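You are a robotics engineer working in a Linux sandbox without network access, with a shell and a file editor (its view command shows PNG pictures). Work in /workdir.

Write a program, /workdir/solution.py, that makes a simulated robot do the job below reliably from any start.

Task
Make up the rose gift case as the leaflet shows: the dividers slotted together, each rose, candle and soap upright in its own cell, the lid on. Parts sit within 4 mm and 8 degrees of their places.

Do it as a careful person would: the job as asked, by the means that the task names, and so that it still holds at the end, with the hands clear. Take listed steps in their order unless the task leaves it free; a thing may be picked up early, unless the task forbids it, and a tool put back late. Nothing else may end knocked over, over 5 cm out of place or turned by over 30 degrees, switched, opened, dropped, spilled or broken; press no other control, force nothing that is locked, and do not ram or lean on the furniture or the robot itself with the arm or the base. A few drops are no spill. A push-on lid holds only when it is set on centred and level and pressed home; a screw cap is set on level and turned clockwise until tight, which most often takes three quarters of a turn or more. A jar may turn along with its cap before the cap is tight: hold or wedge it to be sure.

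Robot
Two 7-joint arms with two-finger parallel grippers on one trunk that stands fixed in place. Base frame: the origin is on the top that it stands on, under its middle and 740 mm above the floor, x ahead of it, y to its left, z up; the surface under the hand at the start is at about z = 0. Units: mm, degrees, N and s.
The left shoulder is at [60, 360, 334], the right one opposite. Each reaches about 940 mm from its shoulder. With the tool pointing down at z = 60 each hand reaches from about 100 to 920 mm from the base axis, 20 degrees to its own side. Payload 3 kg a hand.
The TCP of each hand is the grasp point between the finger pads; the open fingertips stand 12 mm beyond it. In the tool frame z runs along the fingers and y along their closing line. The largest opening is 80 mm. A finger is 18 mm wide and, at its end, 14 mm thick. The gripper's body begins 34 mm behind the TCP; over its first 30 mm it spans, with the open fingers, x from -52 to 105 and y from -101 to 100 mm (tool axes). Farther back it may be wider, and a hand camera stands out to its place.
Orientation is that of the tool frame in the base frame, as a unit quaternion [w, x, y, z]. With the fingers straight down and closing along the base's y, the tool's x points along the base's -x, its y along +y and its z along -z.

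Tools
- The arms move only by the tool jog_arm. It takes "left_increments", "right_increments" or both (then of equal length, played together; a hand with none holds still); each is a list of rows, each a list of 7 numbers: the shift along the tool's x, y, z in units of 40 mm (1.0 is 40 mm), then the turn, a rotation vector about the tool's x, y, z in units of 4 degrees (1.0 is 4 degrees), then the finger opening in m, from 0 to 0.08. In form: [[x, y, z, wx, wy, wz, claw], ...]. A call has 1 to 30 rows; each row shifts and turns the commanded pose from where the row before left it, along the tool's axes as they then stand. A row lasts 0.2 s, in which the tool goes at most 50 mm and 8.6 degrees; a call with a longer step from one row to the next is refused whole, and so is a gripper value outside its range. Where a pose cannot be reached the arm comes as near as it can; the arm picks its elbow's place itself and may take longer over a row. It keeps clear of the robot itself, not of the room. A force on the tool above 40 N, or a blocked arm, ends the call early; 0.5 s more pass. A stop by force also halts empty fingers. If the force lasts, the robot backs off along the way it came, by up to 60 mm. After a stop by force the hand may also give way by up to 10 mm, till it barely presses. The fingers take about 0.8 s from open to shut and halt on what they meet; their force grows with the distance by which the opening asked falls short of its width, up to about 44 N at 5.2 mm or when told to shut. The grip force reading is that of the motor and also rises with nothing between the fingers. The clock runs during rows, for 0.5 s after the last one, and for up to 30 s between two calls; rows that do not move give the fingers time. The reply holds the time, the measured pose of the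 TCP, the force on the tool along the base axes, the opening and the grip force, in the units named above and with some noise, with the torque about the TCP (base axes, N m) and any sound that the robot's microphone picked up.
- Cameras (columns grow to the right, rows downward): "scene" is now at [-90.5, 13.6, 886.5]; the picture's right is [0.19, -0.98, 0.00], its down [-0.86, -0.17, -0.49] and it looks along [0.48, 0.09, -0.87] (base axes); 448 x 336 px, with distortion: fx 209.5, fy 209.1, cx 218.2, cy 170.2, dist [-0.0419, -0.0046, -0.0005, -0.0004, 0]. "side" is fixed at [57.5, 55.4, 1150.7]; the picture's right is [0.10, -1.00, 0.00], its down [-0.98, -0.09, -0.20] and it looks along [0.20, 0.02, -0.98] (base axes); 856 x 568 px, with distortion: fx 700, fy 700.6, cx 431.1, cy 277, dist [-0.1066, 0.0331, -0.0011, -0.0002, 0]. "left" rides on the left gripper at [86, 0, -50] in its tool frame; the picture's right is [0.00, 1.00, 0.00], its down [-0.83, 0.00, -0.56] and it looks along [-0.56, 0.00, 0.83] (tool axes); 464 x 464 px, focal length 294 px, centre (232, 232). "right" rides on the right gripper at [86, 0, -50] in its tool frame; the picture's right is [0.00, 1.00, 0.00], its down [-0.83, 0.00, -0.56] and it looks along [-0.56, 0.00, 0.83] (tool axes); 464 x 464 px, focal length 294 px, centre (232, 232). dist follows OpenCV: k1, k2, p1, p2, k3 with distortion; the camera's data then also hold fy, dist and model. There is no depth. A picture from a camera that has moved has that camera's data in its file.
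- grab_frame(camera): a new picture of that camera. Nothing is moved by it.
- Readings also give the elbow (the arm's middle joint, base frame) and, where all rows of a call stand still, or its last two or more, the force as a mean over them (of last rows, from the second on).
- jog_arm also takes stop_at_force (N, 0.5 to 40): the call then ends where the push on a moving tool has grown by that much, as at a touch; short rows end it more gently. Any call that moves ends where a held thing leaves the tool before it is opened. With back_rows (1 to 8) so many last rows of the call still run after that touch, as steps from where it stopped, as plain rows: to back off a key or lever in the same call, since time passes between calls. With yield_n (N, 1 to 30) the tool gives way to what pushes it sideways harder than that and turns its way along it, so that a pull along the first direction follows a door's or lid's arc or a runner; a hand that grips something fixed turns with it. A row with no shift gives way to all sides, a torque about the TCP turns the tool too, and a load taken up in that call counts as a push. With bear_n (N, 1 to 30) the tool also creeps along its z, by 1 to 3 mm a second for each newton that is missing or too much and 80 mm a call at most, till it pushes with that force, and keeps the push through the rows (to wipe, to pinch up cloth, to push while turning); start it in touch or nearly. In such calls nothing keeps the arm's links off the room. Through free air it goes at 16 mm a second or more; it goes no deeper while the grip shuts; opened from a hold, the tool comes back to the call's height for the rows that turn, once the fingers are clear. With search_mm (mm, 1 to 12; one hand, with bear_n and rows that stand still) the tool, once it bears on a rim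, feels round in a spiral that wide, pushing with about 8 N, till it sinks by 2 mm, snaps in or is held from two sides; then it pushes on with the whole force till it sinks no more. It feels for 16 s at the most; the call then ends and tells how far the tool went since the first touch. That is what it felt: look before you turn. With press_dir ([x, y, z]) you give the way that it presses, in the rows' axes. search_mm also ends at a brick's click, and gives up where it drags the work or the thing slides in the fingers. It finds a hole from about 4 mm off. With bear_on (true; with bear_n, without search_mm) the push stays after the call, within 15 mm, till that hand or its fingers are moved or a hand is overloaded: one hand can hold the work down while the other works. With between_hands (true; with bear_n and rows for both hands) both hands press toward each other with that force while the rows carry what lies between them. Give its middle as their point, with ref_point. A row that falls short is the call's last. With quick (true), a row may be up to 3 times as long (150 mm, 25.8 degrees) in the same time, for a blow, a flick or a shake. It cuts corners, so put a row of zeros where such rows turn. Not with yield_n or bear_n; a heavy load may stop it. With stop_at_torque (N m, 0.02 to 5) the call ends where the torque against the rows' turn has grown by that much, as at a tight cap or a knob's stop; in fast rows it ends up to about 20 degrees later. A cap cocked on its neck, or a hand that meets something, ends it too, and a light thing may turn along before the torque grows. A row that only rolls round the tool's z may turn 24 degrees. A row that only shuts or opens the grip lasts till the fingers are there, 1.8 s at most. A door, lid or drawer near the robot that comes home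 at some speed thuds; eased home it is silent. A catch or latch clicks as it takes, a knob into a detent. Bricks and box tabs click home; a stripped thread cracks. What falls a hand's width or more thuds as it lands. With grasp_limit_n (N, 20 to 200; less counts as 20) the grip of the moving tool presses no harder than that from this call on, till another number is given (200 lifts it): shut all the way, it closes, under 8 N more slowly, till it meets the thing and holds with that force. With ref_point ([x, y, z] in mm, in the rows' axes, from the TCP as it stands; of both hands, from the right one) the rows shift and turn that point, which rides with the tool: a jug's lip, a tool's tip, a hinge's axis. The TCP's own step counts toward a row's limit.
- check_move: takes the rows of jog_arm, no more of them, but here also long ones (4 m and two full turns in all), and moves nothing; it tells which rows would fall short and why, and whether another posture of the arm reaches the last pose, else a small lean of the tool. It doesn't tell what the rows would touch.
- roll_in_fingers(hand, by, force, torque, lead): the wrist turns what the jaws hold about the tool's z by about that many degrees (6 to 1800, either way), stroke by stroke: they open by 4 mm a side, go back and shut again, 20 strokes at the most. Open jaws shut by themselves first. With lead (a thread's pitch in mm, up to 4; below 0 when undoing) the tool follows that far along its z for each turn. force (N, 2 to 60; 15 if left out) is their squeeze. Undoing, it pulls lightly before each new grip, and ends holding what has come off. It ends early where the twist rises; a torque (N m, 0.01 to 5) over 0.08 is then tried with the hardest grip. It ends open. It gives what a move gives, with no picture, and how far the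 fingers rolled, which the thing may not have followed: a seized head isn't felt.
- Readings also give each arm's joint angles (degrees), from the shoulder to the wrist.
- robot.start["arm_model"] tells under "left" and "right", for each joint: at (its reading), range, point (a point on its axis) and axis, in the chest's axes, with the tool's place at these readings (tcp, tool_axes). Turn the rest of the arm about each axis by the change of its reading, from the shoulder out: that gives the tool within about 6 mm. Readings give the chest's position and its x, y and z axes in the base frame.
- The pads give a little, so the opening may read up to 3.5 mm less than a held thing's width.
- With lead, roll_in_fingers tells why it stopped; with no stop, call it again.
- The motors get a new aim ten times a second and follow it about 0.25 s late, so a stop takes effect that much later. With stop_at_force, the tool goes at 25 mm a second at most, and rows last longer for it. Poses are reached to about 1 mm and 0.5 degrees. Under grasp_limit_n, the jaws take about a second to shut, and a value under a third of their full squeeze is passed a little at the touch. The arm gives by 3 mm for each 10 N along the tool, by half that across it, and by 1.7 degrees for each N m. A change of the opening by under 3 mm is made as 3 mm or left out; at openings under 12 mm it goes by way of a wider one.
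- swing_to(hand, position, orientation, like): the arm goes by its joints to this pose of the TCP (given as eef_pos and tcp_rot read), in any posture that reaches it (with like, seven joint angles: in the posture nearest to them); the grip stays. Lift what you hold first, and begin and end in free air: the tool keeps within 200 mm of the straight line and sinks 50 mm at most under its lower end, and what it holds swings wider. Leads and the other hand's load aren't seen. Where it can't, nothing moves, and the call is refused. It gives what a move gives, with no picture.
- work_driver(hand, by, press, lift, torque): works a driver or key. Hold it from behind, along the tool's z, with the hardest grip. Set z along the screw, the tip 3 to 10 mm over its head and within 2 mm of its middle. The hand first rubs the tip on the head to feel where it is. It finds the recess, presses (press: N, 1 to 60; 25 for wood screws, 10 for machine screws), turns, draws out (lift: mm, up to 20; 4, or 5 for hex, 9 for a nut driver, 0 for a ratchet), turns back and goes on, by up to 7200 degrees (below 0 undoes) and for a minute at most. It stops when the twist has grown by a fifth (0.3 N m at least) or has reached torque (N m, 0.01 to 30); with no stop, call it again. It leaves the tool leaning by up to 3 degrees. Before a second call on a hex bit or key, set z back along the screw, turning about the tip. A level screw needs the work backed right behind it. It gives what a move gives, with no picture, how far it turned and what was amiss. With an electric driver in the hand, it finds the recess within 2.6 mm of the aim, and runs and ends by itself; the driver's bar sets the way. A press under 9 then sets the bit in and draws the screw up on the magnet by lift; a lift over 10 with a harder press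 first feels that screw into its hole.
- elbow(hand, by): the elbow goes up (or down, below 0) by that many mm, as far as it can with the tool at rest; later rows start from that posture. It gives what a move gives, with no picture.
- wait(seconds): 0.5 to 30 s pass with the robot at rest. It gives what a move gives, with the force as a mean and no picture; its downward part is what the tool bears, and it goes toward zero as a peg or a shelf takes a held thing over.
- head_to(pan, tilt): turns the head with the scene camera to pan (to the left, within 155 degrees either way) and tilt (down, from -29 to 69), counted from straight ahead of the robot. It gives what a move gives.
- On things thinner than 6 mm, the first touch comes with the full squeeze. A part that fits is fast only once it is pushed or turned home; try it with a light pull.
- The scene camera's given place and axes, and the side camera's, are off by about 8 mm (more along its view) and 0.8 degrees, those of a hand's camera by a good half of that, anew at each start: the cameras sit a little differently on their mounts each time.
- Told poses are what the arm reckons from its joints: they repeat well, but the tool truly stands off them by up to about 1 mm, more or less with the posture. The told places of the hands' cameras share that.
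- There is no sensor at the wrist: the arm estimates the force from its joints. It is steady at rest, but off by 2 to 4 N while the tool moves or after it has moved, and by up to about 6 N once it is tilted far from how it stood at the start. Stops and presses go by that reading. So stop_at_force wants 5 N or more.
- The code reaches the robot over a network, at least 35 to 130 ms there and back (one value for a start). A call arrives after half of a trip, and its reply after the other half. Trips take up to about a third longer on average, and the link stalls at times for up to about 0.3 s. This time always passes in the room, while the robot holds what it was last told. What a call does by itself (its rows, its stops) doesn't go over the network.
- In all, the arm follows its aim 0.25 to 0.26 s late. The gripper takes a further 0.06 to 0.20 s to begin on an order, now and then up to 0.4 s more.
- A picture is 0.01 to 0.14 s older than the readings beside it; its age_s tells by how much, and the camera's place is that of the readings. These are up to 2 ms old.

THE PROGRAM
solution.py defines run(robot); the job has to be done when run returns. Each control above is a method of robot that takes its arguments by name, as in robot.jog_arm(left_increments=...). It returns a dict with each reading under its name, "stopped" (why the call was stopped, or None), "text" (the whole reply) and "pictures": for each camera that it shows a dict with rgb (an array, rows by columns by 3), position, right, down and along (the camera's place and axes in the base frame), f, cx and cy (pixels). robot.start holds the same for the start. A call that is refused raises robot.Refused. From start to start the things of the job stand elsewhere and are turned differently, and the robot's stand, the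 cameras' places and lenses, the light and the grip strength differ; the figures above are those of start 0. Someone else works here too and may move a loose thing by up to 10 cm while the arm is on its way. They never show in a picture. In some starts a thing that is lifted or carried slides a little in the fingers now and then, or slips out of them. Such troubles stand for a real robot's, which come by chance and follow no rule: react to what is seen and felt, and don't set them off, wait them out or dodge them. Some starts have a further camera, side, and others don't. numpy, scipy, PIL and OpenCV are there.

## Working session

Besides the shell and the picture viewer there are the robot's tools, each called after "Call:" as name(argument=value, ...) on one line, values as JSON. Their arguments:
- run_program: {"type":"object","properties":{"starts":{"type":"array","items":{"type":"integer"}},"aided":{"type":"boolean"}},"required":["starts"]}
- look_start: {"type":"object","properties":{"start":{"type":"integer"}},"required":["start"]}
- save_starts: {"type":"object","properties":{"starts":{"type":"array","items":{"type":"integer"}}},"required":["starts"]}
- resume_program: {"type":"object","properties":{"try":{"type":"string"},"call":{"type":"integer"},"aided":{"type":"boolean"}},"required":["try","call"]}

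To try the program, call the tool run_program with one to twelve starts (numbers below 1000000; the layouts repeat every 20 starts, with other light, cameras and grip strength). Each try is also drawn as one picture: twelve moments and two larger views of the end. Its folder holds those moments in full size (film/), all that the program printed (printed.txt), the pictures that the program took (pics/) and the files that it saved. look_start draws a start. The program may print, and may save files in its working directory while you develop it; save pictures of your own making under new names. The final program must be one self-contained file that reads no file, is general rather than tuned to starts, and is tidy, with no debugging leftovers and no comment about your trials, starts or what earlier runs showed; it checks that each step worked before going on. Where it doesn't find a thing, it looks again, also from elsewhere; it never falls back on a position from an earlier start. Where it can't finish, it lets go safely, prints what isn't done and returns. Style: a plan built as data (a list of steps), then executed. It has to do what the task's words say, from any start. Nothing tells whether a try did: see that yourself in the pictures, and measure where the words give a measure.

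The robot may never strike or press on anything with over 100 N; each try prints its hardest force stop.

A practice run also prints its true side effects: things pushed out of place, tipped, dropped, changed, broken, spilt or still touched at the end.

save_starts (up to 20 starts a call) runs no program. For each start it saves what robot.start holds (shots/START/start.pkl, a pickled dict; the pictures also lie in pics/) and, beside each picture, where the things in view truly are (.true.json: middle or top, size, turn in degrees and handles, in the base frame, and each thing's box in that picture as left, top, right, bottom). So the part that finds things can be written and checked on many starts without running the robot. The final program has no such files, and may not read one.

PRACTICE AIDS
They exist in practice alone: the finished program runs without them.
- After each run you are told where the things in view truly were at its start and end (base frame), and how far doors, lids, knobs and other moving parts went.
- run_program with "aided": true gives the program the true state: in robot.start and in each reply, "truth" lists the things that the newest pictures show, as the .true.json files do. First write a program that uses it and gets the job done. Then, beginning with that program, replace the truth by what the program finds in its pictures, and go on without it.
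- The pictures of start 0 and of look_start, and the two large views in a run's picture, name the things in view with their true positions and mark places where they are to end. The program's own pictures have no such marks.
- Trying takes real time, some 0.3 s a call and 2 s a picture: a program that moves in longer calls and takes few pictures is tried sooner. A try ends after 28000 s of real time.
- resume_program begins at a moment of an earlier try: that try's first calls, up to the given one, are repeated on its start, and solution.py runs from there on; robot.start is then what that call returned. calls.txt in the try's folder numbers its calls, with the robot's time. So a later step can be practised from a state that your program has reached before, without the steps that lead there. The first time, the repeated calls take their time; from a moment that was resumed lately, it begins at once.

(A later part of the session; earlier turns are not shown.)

```bash
cd /workdir && sed -n 290,540p src/d_vision.py; cat src/d2_fallen.py
```

```text
def spot_leaflet(views):
    """Where the leaflet's foot is, by its edge against the table."""
    chart = Chart(4.0, high=(760.0, 800.0))
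    paper, seen = chart.lay(views, lambda view: view.mask('white', 'wax', 'slate'), 0)
    paper = (paper - 0.5) * seen
    sheet = sheet_points((12, LEAFLET_HALF - 4), 0, 4)
    beside = np.vstack([sheet_points((12, 10), 0, 4) + (16, side * (LEAFLET_HALF + 22), 0) for side in (1, -1)])

    def rate(rot):
        return (chart.mean_over(paper, (sheet + (14, 0, 0)) @ rot.T) - 0.2 * chart.mean_over(paper, beside @ rot.T)
                - chart.mean_over(paper, (sheet * (0.5, 1, 1) - (8, 0, 0)) @ rot.T))

    return chart.best_places(rate, np.arange(-20, 21, 2))[0]


def spot_lid(views, z):
    """Where the lid about is, by its gold frame and knob, if it stands at that height."""
    chart = Chart(3.0)
    ridges, _ = chart.lay(views, lambda view: cv2.blur(view.gold, (3, 3)) - cv2.blur(view.gold, (15, 15)), z + LID_TOP)
    gold, _ = chart.lay(views, lambda view: view.mask('gold'), z + KNOB_TOP - 5)
    knob = chart.mean_over(gold, sheet_points((6, 6), 0, 3))
    frame = ring_points(LID_FRAME, 0, 2)
    rating, place = chart.best_places(lambda rot: chart.mean_over(ridges.clip(-10, 20), frame @ rot.T) / 15 + knob,
                                      np.arange(0, 180, 3))[0]
    return rating, shifted(place, z * UP)


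def edge_marks(half):
    """The marks along a divider's top edge, up to some distance from its middle."""
    return make_marks(line_points((-half, 0, DIVIDER_HEIGHT), (half, 0, DIVIDER_HEIGHT), 2),
                      (1, 0, 0), (0, 1, 0), DIVIDER_THICKNESS)


def spot_edges(views, z, hidden):
    """The rough frames of what may be dividers that stand at a height, by their bright top edges."""
    def ridges(view):
        crests = cv2.morphologyEx(np.log(view.blue + 10), cv2.MORPH_TOPHAT, np.ones((9, 9), np.uint8))
        return cv2.blur(np.minimum(crests, 0.5) * view.clear_of(hidden), (3, 3))

    chart, line = Chart(3.0, high=(600.0, 800.0)), line_points((-84, 0, 0), (84, 0, 0), 1)
    layer, _ = chart.lay(views, ridges, z + DIVIDER_HEIGHT)
    places = chart.best_places(lambda rot: chart.mean_over(layer, line @ rot.T), np.arange(0, 180, 3), count=12)
    return [shifted(frame, z * UP) for rating, frame in places if rating > 0.12]


def measure_divider(views, frame):
    """The divider whose top edge runs near a frame's x axis, if two pictures show all of it; else None."""
    frame = fit_free(views, 'blue', edge_marks(60), frame, [0.1, 10, 2, 0.01, 0.01, 5], (7, 4, 3))[0]
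    frame, marks, lit = pose([*frame[:2, 3], ground_near(frame[2, 3])], turn(2, yaw_of(frame))), edge_marks(140), []
    for view in views:
        own, fit = fit_level([view], edge_marks(60), frame, [0.1, 3, 1], (4, 2))
        if fit.met.mean() > 0.7:
            fit = fit_level([view], marks, own, [0.1, 0.3, 0.1], (2,))[1]
            lit.append(fit.met[0] - 0.5 * fit.shown[0])
    if len(lit) < 2:
        return None
    rating, kind, middle = max((np.mean(lit, 0)[np.abs(marks[:, 0] - middle) < half].sum(), kind, middle)
                               for kind, half in DIVIDERS.items() for middle in np.arange(-49.5, 50))
    return Thing(kind, frame @ pose((middle, 0, 0))) if 0.33 < rating / DIVIDERS[kind] else None


def near_end_shift(view, kind, frame, reach):
    """How far a divider that is seen edge on lies shifted along its length, or None if its end doesn't show."""
    eye = carry(inverse(frame), view.eye)
    end = np.sign(eye[0])
    outline_points = DIVIDER_END + (DIVIDERS[kind], 0)
    along, up = outline_points[np.argmax((outline_points[:, 0] - end * eye[0]) / (eye[2] - outline_points[:, 1]))]
    shifts, window = np.arange(-reach, reach, 0.2), 7
    points = np.array([[(end * (along + shift), across, up) for shift in shifts] for across in (0, -3, 3)])
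    pixels = view.project(carry(frame, points))
    middle, left, right = np.where(sample(view.free, pixels) > 0.99, sample(view.gold, pixels), np.nan)
    drops = [np.convolve(line, np.repeat([-1, 1], window) / window, 'valid')
             for line in (middle, (middle - np.maximum(left, right)).clip(0))]
    drops = np.nan_to_num(np.minimum(*drops))
    return end * (shifts[drops.argmax() + window] - 0.1) if drops.max() > 8 else None


def refit_divider(view, kind, frame, spread):
    """The frame of a divider that is seen edge on, the share of its edge that was found, and its shift lengthwise."""
    frame, fit = fit_level([view], edge_marks(DIVIDERS[kind] - 4), frame, spread, (14, 8, 4, 3))
    shift = near_end_shift(view, kind, frame, 18)
    LOG('divider', fit.values, fit.met.sum(), fit.shown.sum(), shift)
    return frame @ pose((shift or 0, 0, 0)), fit.shares()[0], shift


def fit_sunk_divider(views, kind, seat, hidden):
    """The frame of a divider in or on its grooves, or None. Either of its ends may be stuck on the rim."""
    half, guesses = DIVIDERS[kind], []
    for lifts in ((0, 0), (10, 10), (25, 25), (25, 0), (0, 25)):
        guesses.append(seat @ pose(np.mean(lifts) * UP, turn(1, np.degrees((lifts[0] - lifts[1]) / (2 * half)))))
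    frame, fit = best_fit([fit_free(views, 'blue', edge_marks(half - 8), guess, [0.1, 2, 6, 0.1, 4, 1], (6, 3, 2),
                                    hidden) for guess in guesses])
    LOG('sunk', (inverse(seat) @ frame)[:3, 3], rotation_vector((inverse(seat) @ frame)[:3, :3]), fit.shares(), fit.shown.sum(1))
    return frame if fit.shares().min() > 0.45 else None


# ---------------------------------------------------------------- fitting round parts

def spread_directions(count):
    heights = 1 - (np.arange(count) + 0.5) * 2 / count
    return turn(2, np.arange(count) * 137.508)[:, :, 0] * np.sqrt(1 - heights ** 2)[:, None] + heights[:, None] * UP


AXES = np.vstack([UP, spread_directions(900)])
STANDING_FIRST = 0.08 * (AXES[:, 2] < 1) + 0.15 * (AXES[:, 2] < -0.2)


def standing_along(axis, middle):
    """The frame of a round part with that axis and that middle."""
    rot = Rotation.align_vectors([axis], [UP])[0].as_matrix()
    return pose(middle - WAIST * axis, rot)


def outline(view, kind, middle, hidden=()):
    """Planes through the camera that touch a round part near a place: rows of a normal and an offset."""
    sight = middle - view.eye
    across = standing_along(unit(sight), middle)[:3, :2].T
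    rays, radii = turn(2, np.arange(0, 360, 6))[:, :2, 0], np.arange(0, 42, 0.4)
    pixels = view.project(middle + radii[:, None] * (rays @ across)[:, None])
    own = BODY_TINTS[kind] + FOOT_TINTS[kind]
    inside = sample(view.mask(*own), pixels)
    banded = sample(view.mask(*FOOT_TINTS[kind]), pixels)
    last = np.cumsum((inside + 2.5 * banded)[:, :-12] - 0.5, 1).argmax(1)
    others = view.mask(*{'red', 'purple', 'green'} - set(own))
    clear = sample(view.clear_of(hidden) * (1 - others), pixels) > 0.7
    each = np.arange(len(rays))
    good = (last > 15) & (last < len(radii) - 14) & clear[each, last] & clear[each, last + 7]
    good &= inside[each, last + 7] < 0.5
    extents = np.where(good, (radii[last] + 0.2) * (rays @ rays.T), -np.inf)
    farthest = extents.argmax(1)
    sure = (good & np.roll(good, 1) & np.roll(good, -1))[farthest] & (np.sum(rays * rays[farthest], 1) > 0.75)
    normals = unit(rays[sure] @ across * norm(sight) - extents.max(1)[sure, None] * unit(sight))
    return np.c_[normals, normals @ view.eye]


def overhang(kind, cosines, above=0.0):
    """How far a round part, above some height, reaches from its middle at these cosines to its axis."""
    heights, radii = PROFILES[kind].T
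    cosines = np.clip(cosines, -1, 1)[..., None]
    return ((np.maximum(heights, above) - WAIST) * cosines + radii * np.sqrt(1 - cosines ** 2)).max(-1)


def body_share(views, kind, frame):
    """How much of a round part's outline, as far as it is in sight, is filled with its body's tint."""
    areas = [view.covered([Thing(kind, frame).points()], 0) * view.free for view in views]
    filled = sum((area * view.mask(*BODY_TINTS[kind])).sum() for area, view in zip(areas, views))
    return filled / max(np.sum(areas), 1)


def side_share(views, kind, frame, z):
    """How much of a round part's side shows its body's tint at a height, or 0.5 if none of it is in sight."""
    shares = [0.5]
    normals = circle_points(1, 0, 24) @ frame[:3, :3].T
    points = carry(frame, z * UP) + normals * np.interp(z, *PROFILES[kind].T)
    for view in views:
        facing = view.shows(points) & (np.sum(unit(view.eye - points) * normals, 1) > 0.35)
        shares += list(sample(view.mask(*BODY_TINTS[kind]), view.project(points))[facing])
    return np.mean(shares)


def fit_round(views, kind, middle, hidden, axis=None):
    """The frame of a round part near a place on the table or a mat, and its misfit in mm. Its axis may be known."""
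    axes, bias = (AXES, STANDING_FIRST) if axis is None else (np.array([axis]), 0)
    shaded = 9.0 * bool(FOOT_TINTS[kind])  # so much of its foot may be missed
    frame, misfit = None, np.inf
    for _ in range(2):
        planes = np.vstack([outline(view, kind, middle, hidden) for view in views])
        count = len(planes)
        if count < 20:
            return None, np.inf
        planes = np.vstack([planes] + [(0, 0, -1, 0)] * 6)
        normals, room = planes[:, :3], planes[:, 3] - planes[:, :3] @ middle
        most = overhang(kind, axes @ normals.T)
        least = overhang(kind, axes @ normals.T, above=shaded)
        least[:, count:] = most[:, count:]
        most[:, count:] += MAT_TOP
        likeliest = np.where(np.arange(len(planes)) < count, most - 0.2 * (most - least), np.nan)
        shifts = np.zeros((len(axes), 3))
        for step in range(7):
            spans = room - shifts @ normals.T
            errors = spans - np.clip(spans, least, most)
            errors += 0.35 * np.nan_to_num(spans - errors - likeliest)
            weights = 1 / (1 + errors ** 2 * (step > 0))
            weighted = weights[..., None] * normals
            shifts += np.linalg.solve(weighted.transpose(0, 2, 1) @ normals + 0.02 * np.eye(3),
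                                      np.einsum('anj,an->aj', weighted, errors)[..., None])[..., 0]
        costs = bias - np.log(weights).mean(1)
        rated = []
        for k in distinct(axes, costs):
            frame = standing_along(axes[k], middle + shifts[k])
            banded = side_share(views, kind, frame, 8) - side_share(views, kind, frame, 28)
            rated.append((costs[k] + 0.3 * banded * bool(FOOT_TINTS[kind]), k))
        best = min(rated)[1]
        middle = middle + shifts[best]
        frame, misfit = standing_along(axes[best], middle), np.percentile(np.abs(errors[best]), 75)
    return frame, misfit


def distinct(axes, costs, count=4):
    """The cheapest axes that lie well apart."""
    costs, found = costs.copy(), []
    while len(found) < count and np.isfinite(costs).any():
        found.append(costs.argmin())
        costs[axes @ axes[found[-1]] > 0.8] = np.inf
    return found


RINGS = {  # seen from above: the outline's height, radius and raggedness, the weight of rings within, the least rating
    'candle': (38.5, 19.3, 0.6, 0, 0.6), 'soap': (27, 21.2, 1.0, 0, 0.5),
    'red rose': (32, 19.4, 1.2, 0, 0.5), 'white rose': (32, 19.8, 1.2, 0.6, 0.29)}


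def fit_in_cell(view, kind, place):
    """The frame of a round part that stands upright near a place, by a picture from about above; or None."""
    z, radius, ragged, within, least = RINGS[kind]
    steps = np.arange(-80, 81) * 0.4
    grid = np.stack(np.meshgrid(steps, steps, z), -1)[:, :, 0]
    pixels, radii = view.project(carry(place, grid)), norm(grid[..., :2])
    tinted = cv2.GaussianBlur(sample(view.mask(*BODY_TINTS[kind]), pixels), (0, 0), 3)
    image = np.log(sample(view.rgb, pixels) + 8) if 'white' in BODY_TINTS[kind] else tinted[..., None]
    slopes = edge_field(image)
    rim, inner = np.exp(-0.5 * ((radii - radius) / ragged) ** 2), ((radii > 3) & (radii < 17)) / (radii + 1)
    rings = ((1 - within) * rim / rim.sum() + within * inner / inner.sum()) * np.exp(
        2j * np.arctan2(grid[..., 1], grid[..., 0]))
    rating = sum(cv2.filter2D(part(slopes), -1, part(rings)) for part in (np.real, np.imag)) * (radii < 12)
    best = np.unravel_index(rating.argmax(), rating.shape)
    filled = tinted[norm(grid - grid[best]) < 15].mean()
    LOG('in cell', kind, grid[best][:2], rating[best], filled)
    return place @ pose(grid[best] * (1, 1, 0)) if rating[best] > least and filled > 0.6 else None


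def spot_rounds(views, kind, hidden, room):
    """The rough middles of the round parts of about a kind's tint that some views show past some solids."""
    chart = Chart(3.0, (90.0, room[0, 1] + 30), room[1, :2] - 30)
    disc = np.vstack([circle_points(radius, 0, 12) for radius in (3, 7, 11, 14)])
    layer, _ = chart.lay(views, lambda view: view.mask(*BODY_TINTS[kind], *FOOT_TINTS[kind]), WAIST + 10, hidden)
    rating = chart.mean_over(layer, disc) - 0.7 * chart.mean_over(layer, circle_points(36, 0, 40))
    return [frame[:3, 3] + (WAIST + 6) * UP
            for value, frame in chart.best_places(lambda _: rating, [0], count=7, apart=32) if value > 0.4]


def pale_kind(views, middle, hidden):
    """Whether a pale part is a candle, smooth with a gold band, or the white rose, creased with a green foot."""
    creases, foot = [0.0], 0.0
    for view in views:
        near = view.covered([middle + 30 * spread_directions(60)], 0) * view.clear_of(hidden) > 0
        light = np.log(view.blue + 10)
        pale = cv2.erode(view.mask('white', 'wax'), np.ones((5, 5), np.uint8)) > 0
        creases += list(np.abs(light - cv2.GaussianBlur(light, (0, 0), 1.5))[near & pale])
        foot += (view.mask('green') - view.mask('gold'))[near].sum() / max(near.sum(), 1) / len(views)
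    return 'white rose' if np.median(creases) + 0.2 * foot > 0.02 else 'candle'


# ---------------------------------------------------------------- finding a part that has fallen

class Clues:
    """What some pictures show of a kind of part past some solids: its tints, and the edges beside them."""

    def __init__(self, views, kind, hidden):
        self.views, self.images = views, []
        for view in views:
            field = edge_field(np.log(view.rgb + 8), 0.05)
            body, foot = view.mask(*BODY_TINTS[kind]), view.mask(*FOOT_TINTS[kind])
            field *= cv2.dilate(body + foot, np.ones((5, 5), np.uint8))
            layers = np.dstack([field.real, field.imag, body, foot, np.ones_like(body)])
            self.images.append(np.float32(layers * view.clear_of(hidden)[..., None]))

    def at(self, points, directions):
        """For rows of points: how much an edge runs there in some directions, and the body's and the foot's tint."""
        total = 0
        for view, image in zip(self.views, self.images):
            pixels = view.project(points)
            across = unit(view.project(points + directions) - pixels) @ [1j, -1]
            values = sample(image, pixels)
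            values[..., 1] = ((values[..., 0] - 1j * values[..., 1]) * across ** 2).real
            total = total + values[..., 1:]
        return total[..., :3] / np.maximum(total[..., 3:], 0.7 * len(self.views))

    def rate(self, pattern, frames):
        """How well a pattern agrees with the pictures in each of some frames."""
        ratings = []
        for some in np.array_split(frames, len(frames) // 2000 + 1):
            rots = some[:, :3, :3].transpose(0, 2, 1)
            found = self.at(pattern[:, :3] @ rots + some[:, None, :3, 3], pattern[:, 3:6] @ rots)
            ratings.append((found * pattern[:, 6:]).sum((1, 2)))
        return np.concatenate(ratings)

    def climb(self, pattern, frame, spread):
        """The best frame near some frame, with its rating; `spread` is the size of the first steps."""
        random = np.random.default_rng(0)
        for scale in np.geomspace(1, 0.1, 10):
            steps = random.normal(0, scale, (150, 6)) * spread * (random.random((150, 6)) < 0.5)
            turns = Rotation.from_rotvec(steps[:, 3:], degrees=True).as_matrix()
            frames = np.vstack([[frame], frame @ about(pattern[:, :3].mean(0), pose(steps[:, :3], turns))])
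            ratings = self.rate(pattern, frames)
            frame = frames[ratings.argmax()]
        return ratings.max(), frame


def traits(xs, ys, zs, along=UP, edge=0.0, body=0.0, foot=0.0):
    """Rows of a pattern: a grid of points, the direction of an edge there, and what each clue counts for in all."""
    points = np.array(list(product(xs, ys, zs)), float)
    return np.c_[points, np.tile([*along, *np.divide([edge, body, foot], len(points))], (len(points), 1))]


def divider_pattern(kind):
    half, faces, lengthwise = DIVIDERS[kind], np.array([-0.5, 0.5]) * DIVIDER_THICKNESS, (1, 0, 0)
    slots, slotted, whole = ((CELL[0], (16, 21), (5, 10)) if kind == 'long divider' else (CELL[1], (5, 10), (16, 21)))
    slots = np.add.outer([-slots / 2, slots / 2], faces).ravel()
    return np.vstack([
        traits(np.linspace(5 - half, half - 5, 10), faces, (0, DIVIDER_HEIGHT), lengthwise, edge=0.6),
        traits((-half - 6, half + 6), faces, (0, DIVIDER_HEIGHT), lengthwise, edge=-0.15),
        traits((-half, half), (0,), (6, 13, 20), edge=0.2),
        traits(slots, (0,), slotted, edge=0.2), traits(slots, (0,), whole, edge=-0.1),
        traits((10 - half, -50, 0, 50, half - 10), (0,), (7, 19), lengthwise, edge=-0.15, body=0.1)])


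def straight_edges(view):
    """The long straight edges in a picture, each as the lines of sight to its two ends."""
    gray = np.uint8(np.clip(80 * np.log(view.rgb + 8).mean(2) - 200, 0, 255))
    ends = cv2.createLineSegmentDetector().detect(gray)[0].reshape(-1, 2, 2)
    ends = ends[norm(ends[:, 0] - ends[:, 1]) > 30]
    return np.insert((ends - view.centre) / view.focal, 2, 1, axis=2) @ view.camera[:3, :3].T


def low_lines(clues, count=30):
    """Frames whose x axes lie along the straight edges, low and about level, that several pictures agree on."""
    lines = []
    for (first, sights), (second, others) in permutations([(view, straight_edges(view)) for view in clues.views], 2):
        normals = np.cross(others[:, 0], others[:, 1])
        depths = normals @ (second.eye - first.eye) / (sights @ normals.T + 1e-9)
        lines.append((first.eye + depths[..., None] * sights[:, :, None]).transpose(0, 2, 1, 3).reshape(-1, 2, 3))
    lines = np.vstack(lines)
    spans = lines[:, 1] - lines[:, 0]
    lines = lines[(np.abs(lines[..., 2] - 35) < 38).all(1) & (np.abs(unit(spans)[:, 2]) < 0.45) & (norm(spans) < 195)]
    middles, along, frames = lines.mean(1), unit(lines[:, 1] - lines[:, 0]), []
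    ratings = clues.at(np.linspace(lines[:, 0], lines[:, 1], 10, axis=1), along[:, None])[..., 0].mean(1)
    while len(frames) < count and ratings.max() > 0.4:
        k = ratings.argmax()
        across = unit(np.cross(UP, along[k]))
        frames.append(pose(middles[k], np.c_[along[k], across, np.cross(along[k], across)]))
        ratings[(norm(np.cross(lines - middles[k], along[k])).max(1) < 3) & (norm(middles - middles[k]) < 90)] = 0
    return frames


def spot_fallen_divider(views, kind, hidden):
    """The likeliest frames of a divider that may stand, lean or lie anyhow, with their ratings, the best first."""
    clues, pattern, guesses = Clues(views, kind, hidden), divider_pattern(kind), []
    around = np.array([pose((shift, 0, 0), turn(0, roll)) @ pose(-z * UP)
                       for shift, roll, z in product(range(-78, 80, 4), range(0, 360, 10), (0, DIVIDER_HEIGHT))])
    for line in low_lines(clues):
        frames = line @ around
        frames = frames[(frames @ (0, 0, DIVIDER_HEIGHT / 2, 1))[:, 2] > -2]
        ratings = clues.rate(pattern, frames)
        guesses.append((ratings.max(), frames[ratings.argmax()]))
    turned = about(DIVIDER_HEIGHT / 2 * UP, pose(rot=turn(0, np.array([0, 180]))))
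    return top_rated([clues.climb(pattern, frame, [2, 1.5, 1.5, 5, 1, 1])
                      for _, guess in top_rated(guesses)[:6] for frame in guess @ turned])


def top_rated(pairs):
    return sorted(pairs, key=lambda pair: -pair[0])


def lying_pattern(kind):
    """A round part as it shows from the side, along its y axis."""
    heights, radii = PROFILES[kind].T
    band = (9, 13) if kind == 'candle' else (3, 8)
    rows = [traits((side * np.interp(z, heights, radii),), (0,), (z,), edge=0.04)
            for side in (-1, 1) for z in np.linspace(3, heights[-1] - 4, 6)]
    rows.append(traits((-10, -3, 3, 10), (0,), heights[[0, -1]], (1, 0, 0), edge=0.22))
    rows.append(traits((-12, 0, 12), (0,), (22, 28, 34), body=0.15, foot=-0.15))
    rows.append(traits((-9, 0, 9), (0,), band, body=0.15 * (kind == 'soap'), foot=0.3))
    return np.vstack(rows)


def standing_pattern(kind):
    """A round part as it shows from above."""
    z, radius = RINGS[kind][:2]
    rows = [traits((x,), (y,), (z,), (-y / radius, x / radius, 0), edge=0.7 / 20)
            for x, y, _ in circle_points(radius, 0, 20)]
    return np.vstack(rows + [traits((-10, 0, 10), (-10, 0, 10), (z,), body=0.3)])


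def spot_fallen_round(view, kind, places, hidden):
    """The likeliest frames of a round part at some places in or on the case, with their ratings, the best first."""
    clues, found = Clues([view], kind, hidden), []
    lying = turn(2, np.arange(0, 360, 20)) @ turn(0, 90)
    for pattern, rots, spread in ((lying_pattern(kind), lying, [2, 2, 2, 0, 8, 0]),
                                  (standing_pattern(kind), np.eye(3)[None], [2, 2, 2, 0, 0, 0])):
        for foot in (CASE_FLOOR, CASE_TOP):
            frames = (pose(places[:, None] + (foot + WAIST) * UP, rots) @ pose(-WAIST * UP)).reshape(-1, 4, 4)
            found.append(clues.climb(pattern, frames[clues.rate(pattern, frames).argmax()], spread))
    return top_rated(found)
```

```bash
cd /workdir && cat src/e_scene.py
```

```text
# ---------------------------------------------------------------- what is known of the table

FEET = [np.vstack([circle_points(radius, z, 12) for z in (0, 330)]) + (x, y, 0)
        for x, y, radius in ((35, 360, 110), (35, -360, 110), (0, 0, 70))]


class Scene:
    """The things on the table as they were last seen, and the looks that keep them up to date."""

    def __init__(self):
        self.things = []
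        self.room = np.array([(-400.0, -640.0, 0.0), (690.0, 640.0, 2000.0)])
        self.chart = Chart(5.0)
        self.mat = np.zeros(self.chart.places.shape[:2], np.float32)
        self.wood = self.mat.copy()
        self.views = []  # the last pictures of loose things

    def all(self, *kinds):
        return [thing for thing in self.things if thing.kind in kinds]

    def one(self, kind):
        return next(iter(self.all(kind)), None)

    def loose(self, *kinds):
        return [thing for thing in self.all(*kinds) if thing.step is None]

    def put(self, kind, frame):
        """Notes where the only thing of a kind is; what stands in the case goes along with it."""
        thing = self.one(kind)
        if thing is None:
            self.things.append(Thing(kind, frame))
            return
        if frame[:3, 0] @ thing.frame[:3, 0] < 0:
            frame = frame @ pose(rot=turn(2, 180))
        for each in [other for other in self.things if kind == 'case' and self.in_case(other)]:
            each.frame = frame @ inverse(thing.frame) @ each.frame
        thing.frame = frame

    def in_case(self, thing):
        case = self.one('case')
        return thing is not case and (np.abs(carry(inverse(case.frame), thing.middle())[:2]) < CASE_INSIDE).all()

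    def clutter(self, *without):
        """Everything but some things; while the table is unknown, all the room that things may take up."""
        points = [thing.points() for thing in self.things if thing not in without]
        points.append(np.insert(self.chart.places[::2, ::2][self.mat[::2, ::2] > 0.5], 2, MAT_TOP, axis=1))
        if not self.one('leaflet'):
            points += [surface_points('leaflet') + (480, y, 0) for y in (-200, 200)]
        if not self.one('case') or not self.wood.any():
            points.append(sheet_points((220, 700), KNOB_TOP + MAT_TOP, 25) + (400, 0, 0))
        return Clutter(np.vstack(points), self.room)

    def solids(self, *kinds):
        return [solid for thing in self.all(*kinds) for solid in thing.solids()]

    def screens(self, kind):
        """The solids that may hide a round part or be mistaken for it; the case's floor can shine like a pale one."""
        if 'white' in BODY_TINTS[kind]:
            return [self.one('case').points()] + self.solids('lid', 'leaflet') + FEET
        return self.solids('case', 'leaflet') + [thing.points() for thing in self.all(*DIVIDERS) if thing.step]

    def free_places(self, thing, away_from):
        """Level poses for a thing with room around them, and more room toward some points; the nearest first."""
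        chart = self.chart

        def gaps_to(points):
            return cKDTree(points[points[:, 2] < 120, :2]).query(chart.places, distance_upper_bound=150)[0]

        free = gaps_to(np.vstack([other.points() for other in self.things if other is not thing] + FEET)) > 28
        free &= gaps_to(away_from) > 40
        free &= np.abs(chart.places[..., 1]) < self.room[1, 1] - 60
        usable = (chart.places[..., 0] > 270) & (chart.places[..., 0] < self.room[1, 0] - 160)
        usable &= (np.indices(usable.shape) % 5 == 0).all(0)
        frames = []
        for yaw in [0] if thing.kind in PROFILES else yaw_of(thing.frame) + np.array([0, 45, 90, 135]):
            foot = sheet_points(surface_points(thing.kind).max(0)[:2] + 8, 0, 4) @ turn(2, yaw).T
            on_mat, bare = (chart.mean_over(layer, foot) > 0.97
                            for layer in (self.mat, np.float32(self.wood > 0.5) * (1 - self.mat)))
            fit = usable & (chart.mean_over(np.float32(free), foot) > 0.9999) & (on_mat | bare | (thing.kind == 'lid'))
            frames += [pose((*spot, z), turn(2, yaw)) for spot, z in zip(chart.places[fit], MAT_TOP * on_mat[fit])]
        return sorted(frames, key=lambda frame: np.dot(difference(frame, thing.frame), (1, 0.3)))

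    # ---- looks

    def views_of(self, arm, target, offsets, swerves=repeat(0)):
        """Pictures of a place from some offsets, as far as the arm gets there."""
        clutter = self.clutter()
        views = [arm.go_look(np.add(target, offset), target, clutter, swerve)
                 for offset, swerve in zip(offsets, swerves)]
        return [view for view in views if view]

    def pair_over(self, arm, target, height, apart, yaw=None):
        """Two pictures of a place from above, some way apart across a direction."""
        views, outward = [], turn(2, bearing(np.subtract(target, arm.chain.shoulder)) if yaw is None else yaw)
        offsets = [outward @ (x * apart, y * apart, height) for x, y in ((0, -0.5), (0, 0.5), (0.7, 0), (-0.7, 0))]
        offsets[:2] = sorted(offsets[:2], key=lambda offset: norm(target + offset - arm.tool[:3, 3]))
        while offsets and len(views) < 2:
            views += self.views_of(arm, target, [offsets.pop(0)])
        if len(views) < 2:
            raise Trouble(f'the {arm.name} hand cannot look at {np.round(target)}')
        return views

    def survey(self, arm, height=440):
        """Pictures of an arm's half of the table."""
        return [view for y in (450, 240, 30) for view in self.views_of(arm, (350, arm.side * y, 0), [(30, 0, height)])]

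    def calibrate(self, arm, survey):
        """Finds the case, and by it how the camera truly sits on the hand."""
        arm.cast = colour_cast(survey)
        rough = spot_case(survey)
        for height in (400, 480, 440):
            views = self.views_of(arm, rough[:3, 3] + CASE_TOP * UP,
                                  [(20, 0, 330), (30, 0, 200), (-10, -75, 215), (-75, 0, 165), (-10, 75, 215)],
                                  [0, 0, 90, 0, -90])
            frame, lens, fit = best_fit([fit_lens(views, guess) for guess in both_ways(spot_case(views[:2]))])
            if len(views) > 2 and fit.shares().min() > 0.65:
                arm.lens = lens
                self.put('case', frame)
                for view in survey:
                    view.refresh()
                return
            rough = spot_case(self.survey(arm, height)[1:])
        raise Trouble('the case is not to be seen')

    def track_case(self, views, hidden=()):
        """Updates the case's place by some pictures and aligns them to it; returns whether they show it."""
        frames = [refit_case(view, self.one('case').frame, list(hidden) + self.solids(*PROFILES)) for view in views]
        if any(frame is None for frame in frames):
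            return False
        self.put('case', pose(carry(frames[-1], CASE_TOP * UP) * (1, 1, 0), turn(2, yaw_of(frames[-1]))))
        for view, frame in zip(views, frames):
            view.align(frame, self.one('case').frame)
        return True

    def find_case(self, arm):
        """Looks for the case from above, where it was and farther off."""
        for height in (280, 430):
            views = self.pair_over(arm, self.one('case').frame[:3, 3], height, 110)
            frame, fit = best_fit([fit_level(views, CASE_MARKS, guess, [20, 20, 10], (12, 8, 4, 2, 2))
                                   for guess in both_ways(spot_case(views))])
            if fit.shares().min() > 0.55 and fit.met.sum() > 130:
                self.put('case', frame)
                return
        raise Trouble('the case is not to be seen')

    def inspect(self, arm, spot, height, apart):
        """Pictures of a spot in the case, each aligned by the rim: two some way apart, or one from straight above."""
        for _ in range(2):
            case = self.one('case').frame
            views = [] if apart else self.views_of(arm, carry(case, spot), [height * UP])
            views = views or self.pair_over(arm, carry(case, spot), height, apart or 40, yaw_of(case) + 45)
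            if self.track_case(views):
                return views
            self.find_case(arm)
        raise Trouble('the case does not stay in sight')

    def look_around(self, arm, target, yaw=None):
        """Looks at a place from above, notes what is there, and returns the loose things seen."""
        self.views = self.pair_over(arm, target, 280, 150, yaw)
        self.note_ground(self.views)
        return self.update(self.views)

    def look_closely(self, arm, thing):
        """Measures how a round part lies or leans."""
        self.views = self.views[-1:] + self.pair_over(arm, thing.middle(), 150, 170)
        frame, misfit = fit_round(self.views, thing.kind, thing.middle(), self.screens(thing.kind))
        if misfit > 2.5:
            raise Trouble(f'the {thing.kind} cannot be made out')
        thing.frame = self.at_rest(frame)

    # ---- what pictures tell

    def confirm(self, thing, view):
        """Refines a thing's place by a close picture; returns whether it still is there."""
        kind, frame, views = thing.kind, thing.frame, self.views + [view]
        if kind in DIVIDERS:
            frame, share, _ = refit_divider(view, kind, frame, [0.1, 4, 2])
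            there = share > 0.4
        elif kind == 'lid':
            frame, fit = fit_free(views, 'gold', LID_MARKS, frame, [3, 3, 3, 2, 2, 3], (5, 3, 2))
            LOG('lid', fit.values, fit.shares(), fit.shown.sum(1))
            there = fit.shares()[-1] > 0.3
        elif self.in_case(thing):
            return self.track_case([view])
        else:
            frame, misfit = fit_round(views, kind, thing.middle(), self.screens(kind), frame[:3, 2])
            LOG('round', frame is not None and (frame[:3, 3] - thing.frame[:3, 3], misfit, body_share([view], kind, frame)))
            there = misfit < 2.5 and body_share([view], kind, frame) > 0.4
            frame = there and self.at_rest(frame)
        if there:
            thing.frame = frame
        return there

    def measure_placed(self, kind, place, views):
        """The frame of a part that was set at a place in the case, or None if it is not to be seen there."""
        if kind in DIVIDERS:
            return fit_sunk_divider(views, kind, place, self.solids(*PROFILES))
        if kind == 'lid':
            frame, fit = fit_free(views, 'gold', LID_MARKS, place, [6, 6, 10, 6, 6, 4], (12, 8, 4, 3, 2))
            LOG('lid on', (inverse(place) @ frame)[:3, 3], rotation_vector((inverse(place) @ frame)[:3, :3]), fit.shares())
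            return frame if fit.shares().min() > 0.4 else None
        return fit_in_cell(views[0], kind, place)

    def note_ground(self, views):
        """Notes where the mats are and where the table top is bare."""
        mat, seen = self.chart.lay(views, lambda view: cv2.medianBlur(view.mask('mat'), 5), MAT_TOP)
        wood, _ = self.chart.lay(views, lambda view: cv2.medianBlur(view.mask('wood'), 5), 0)
        mat = cv2.morphologyEx(np.float32(mat > 0.5), cv2.MORPH_OPEN, np.ones((3, 3), np.uint8))
        mat = cv2.morphologyEx(mat, cv2.MORPH_CLOSE, np.ones((13, 13), np.uint8))
        self.mat, self.wood = np.where(seen > 0.5, mat, self.mat), np.where(seen > 0.5, wood, self.wood)

    def note_room(self):
        """Lets the arms go as far sideways as the table was seen to reach."""
        wide = np.flatnonzero((self.wood > 0.7).sum(0) > 12)
        ends = self.chart.places[0, wide[[0, -1]], 1]
        self.room[:, 1] = min(ends[0] + 10, self.room[0, 1]), max(ends[1] - 10, self.room[1, 1])

    def note_leaflet(self, views):
        rating, frame = spot_leaflet(views)
        if rating > 0.6:
            self.put('leaflet', frame)

    def update(self, views):
        """Notes the loose things that some pictures show; returns them."""
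        return self.note_lid(views) + self.note_dividers(views) + self.note_rounds(views)

    def note_lid(self, views):
        rating, rough = spot_lid(views, MAT_TOP)
        if rating < 1 or not all(view.shows(rough[:3, 3])[0] for view in views[:2]):
            return []
        frame, fit = best_fit([fit_free(views, 'gold', LID_MARKS, guess, [10, 10, 4, 4, 4, 10], (10, 7, 4, 3, 2))
                               for guess in both_ways(rough)])
        LOG('lid', rating, frame[:3, 3], fit.met.sum(), fit.shown.sum())
        if fit.met.sum() < max(0.5 * fit.shown.sum(), 150):
            return []
        self.put('lid', frame)
        return self.all('lid')

    def note_dividers(self, views):
        if sum(thing.step is not None for thing in self.all(*DIVIDERS)) == 4:
            return []
        found = []
        for rough in spot_edges(views, MAT_TOP, [self.one('case').points()] + self.solids('lid', 'leaflet')):
            if all((np.abs(carry(inverse(other.frame), rough[:3, 3])[:2]) > (150, 15)).any() for other in found):
                found += filter(None, [measure_divider(views, rough)])
        for thing in self.loose(*DIVIDERS):
            fit = fit_level(views, edge_marks(80), thing.frame, [0.1, 3, 1], (4, 2))[1]
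            if fit.shown.mean() > 0.8 and fit.met.sum() < 0.3 * fit.shown.sum():
                self.things.remove(thing)
        return self.replace(found, DIVIDERS)

    def note_rounds(self, views):
        for thing in self.loose(*PROFILES):
            in_sight = [view for view in views if view.shows(thing.points()).all()]
            if in_sight and body_share(in_sight, thing.kind, thing.frame) < 0.15:
                self.things.remove(thing)
        found = []
        for tint in ('red rose', 'soap', 'white rose'):
            hidden = self.screens(tint)
            for middle in spot_rounds(views, tint, hidden, self.room):
                kind = pale_kind(views, middle, hidden) if tint == 'white rose' else tint
                known = [thing for thing in self.all(*PROFILES) if norm((thing.middle() - middle)[:2]) < 22]
                in_sight = [view for view in views if view.shows(middle)[0]]
                if any(thing.step for thing in known) or len(in_sight) < 1 + bool(known):
                    continue
                frame, misfit = fit_round(in_sight, kind, middle, hidden)
                if misfit < 2.5 and body_share(in_sight, kind, frame) > 0.25:
                    found.append(Thing(kind, self.at_rest(frame)))
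        return self.replace(found, PROFILES)

    def replace(self, found, kinds):
        """Notes some loose things in place of those of some kinds that were thought to be there."""
        for thing in found:
            for other in self.loose(*kinds):
                if norm(other.middle() - thing.middle()) < 25:
                    self.things.remove(other)
            self.things.append(thing)
        return [thing for thing in found if thing in self.things]

    def at_rest(self, frame):
        """A round part's frame, set straight on the ground if it nearly is."""
        if tilt_of(frame) > 11:
            return frame
        x, y, z = carry(frame, (WAIST + 5) * UP)
        return pose([x, y, CASE_FLOOR if self.in_case(Thing('spot', frame)) else ground_near(z - WAIST - 5)])
```

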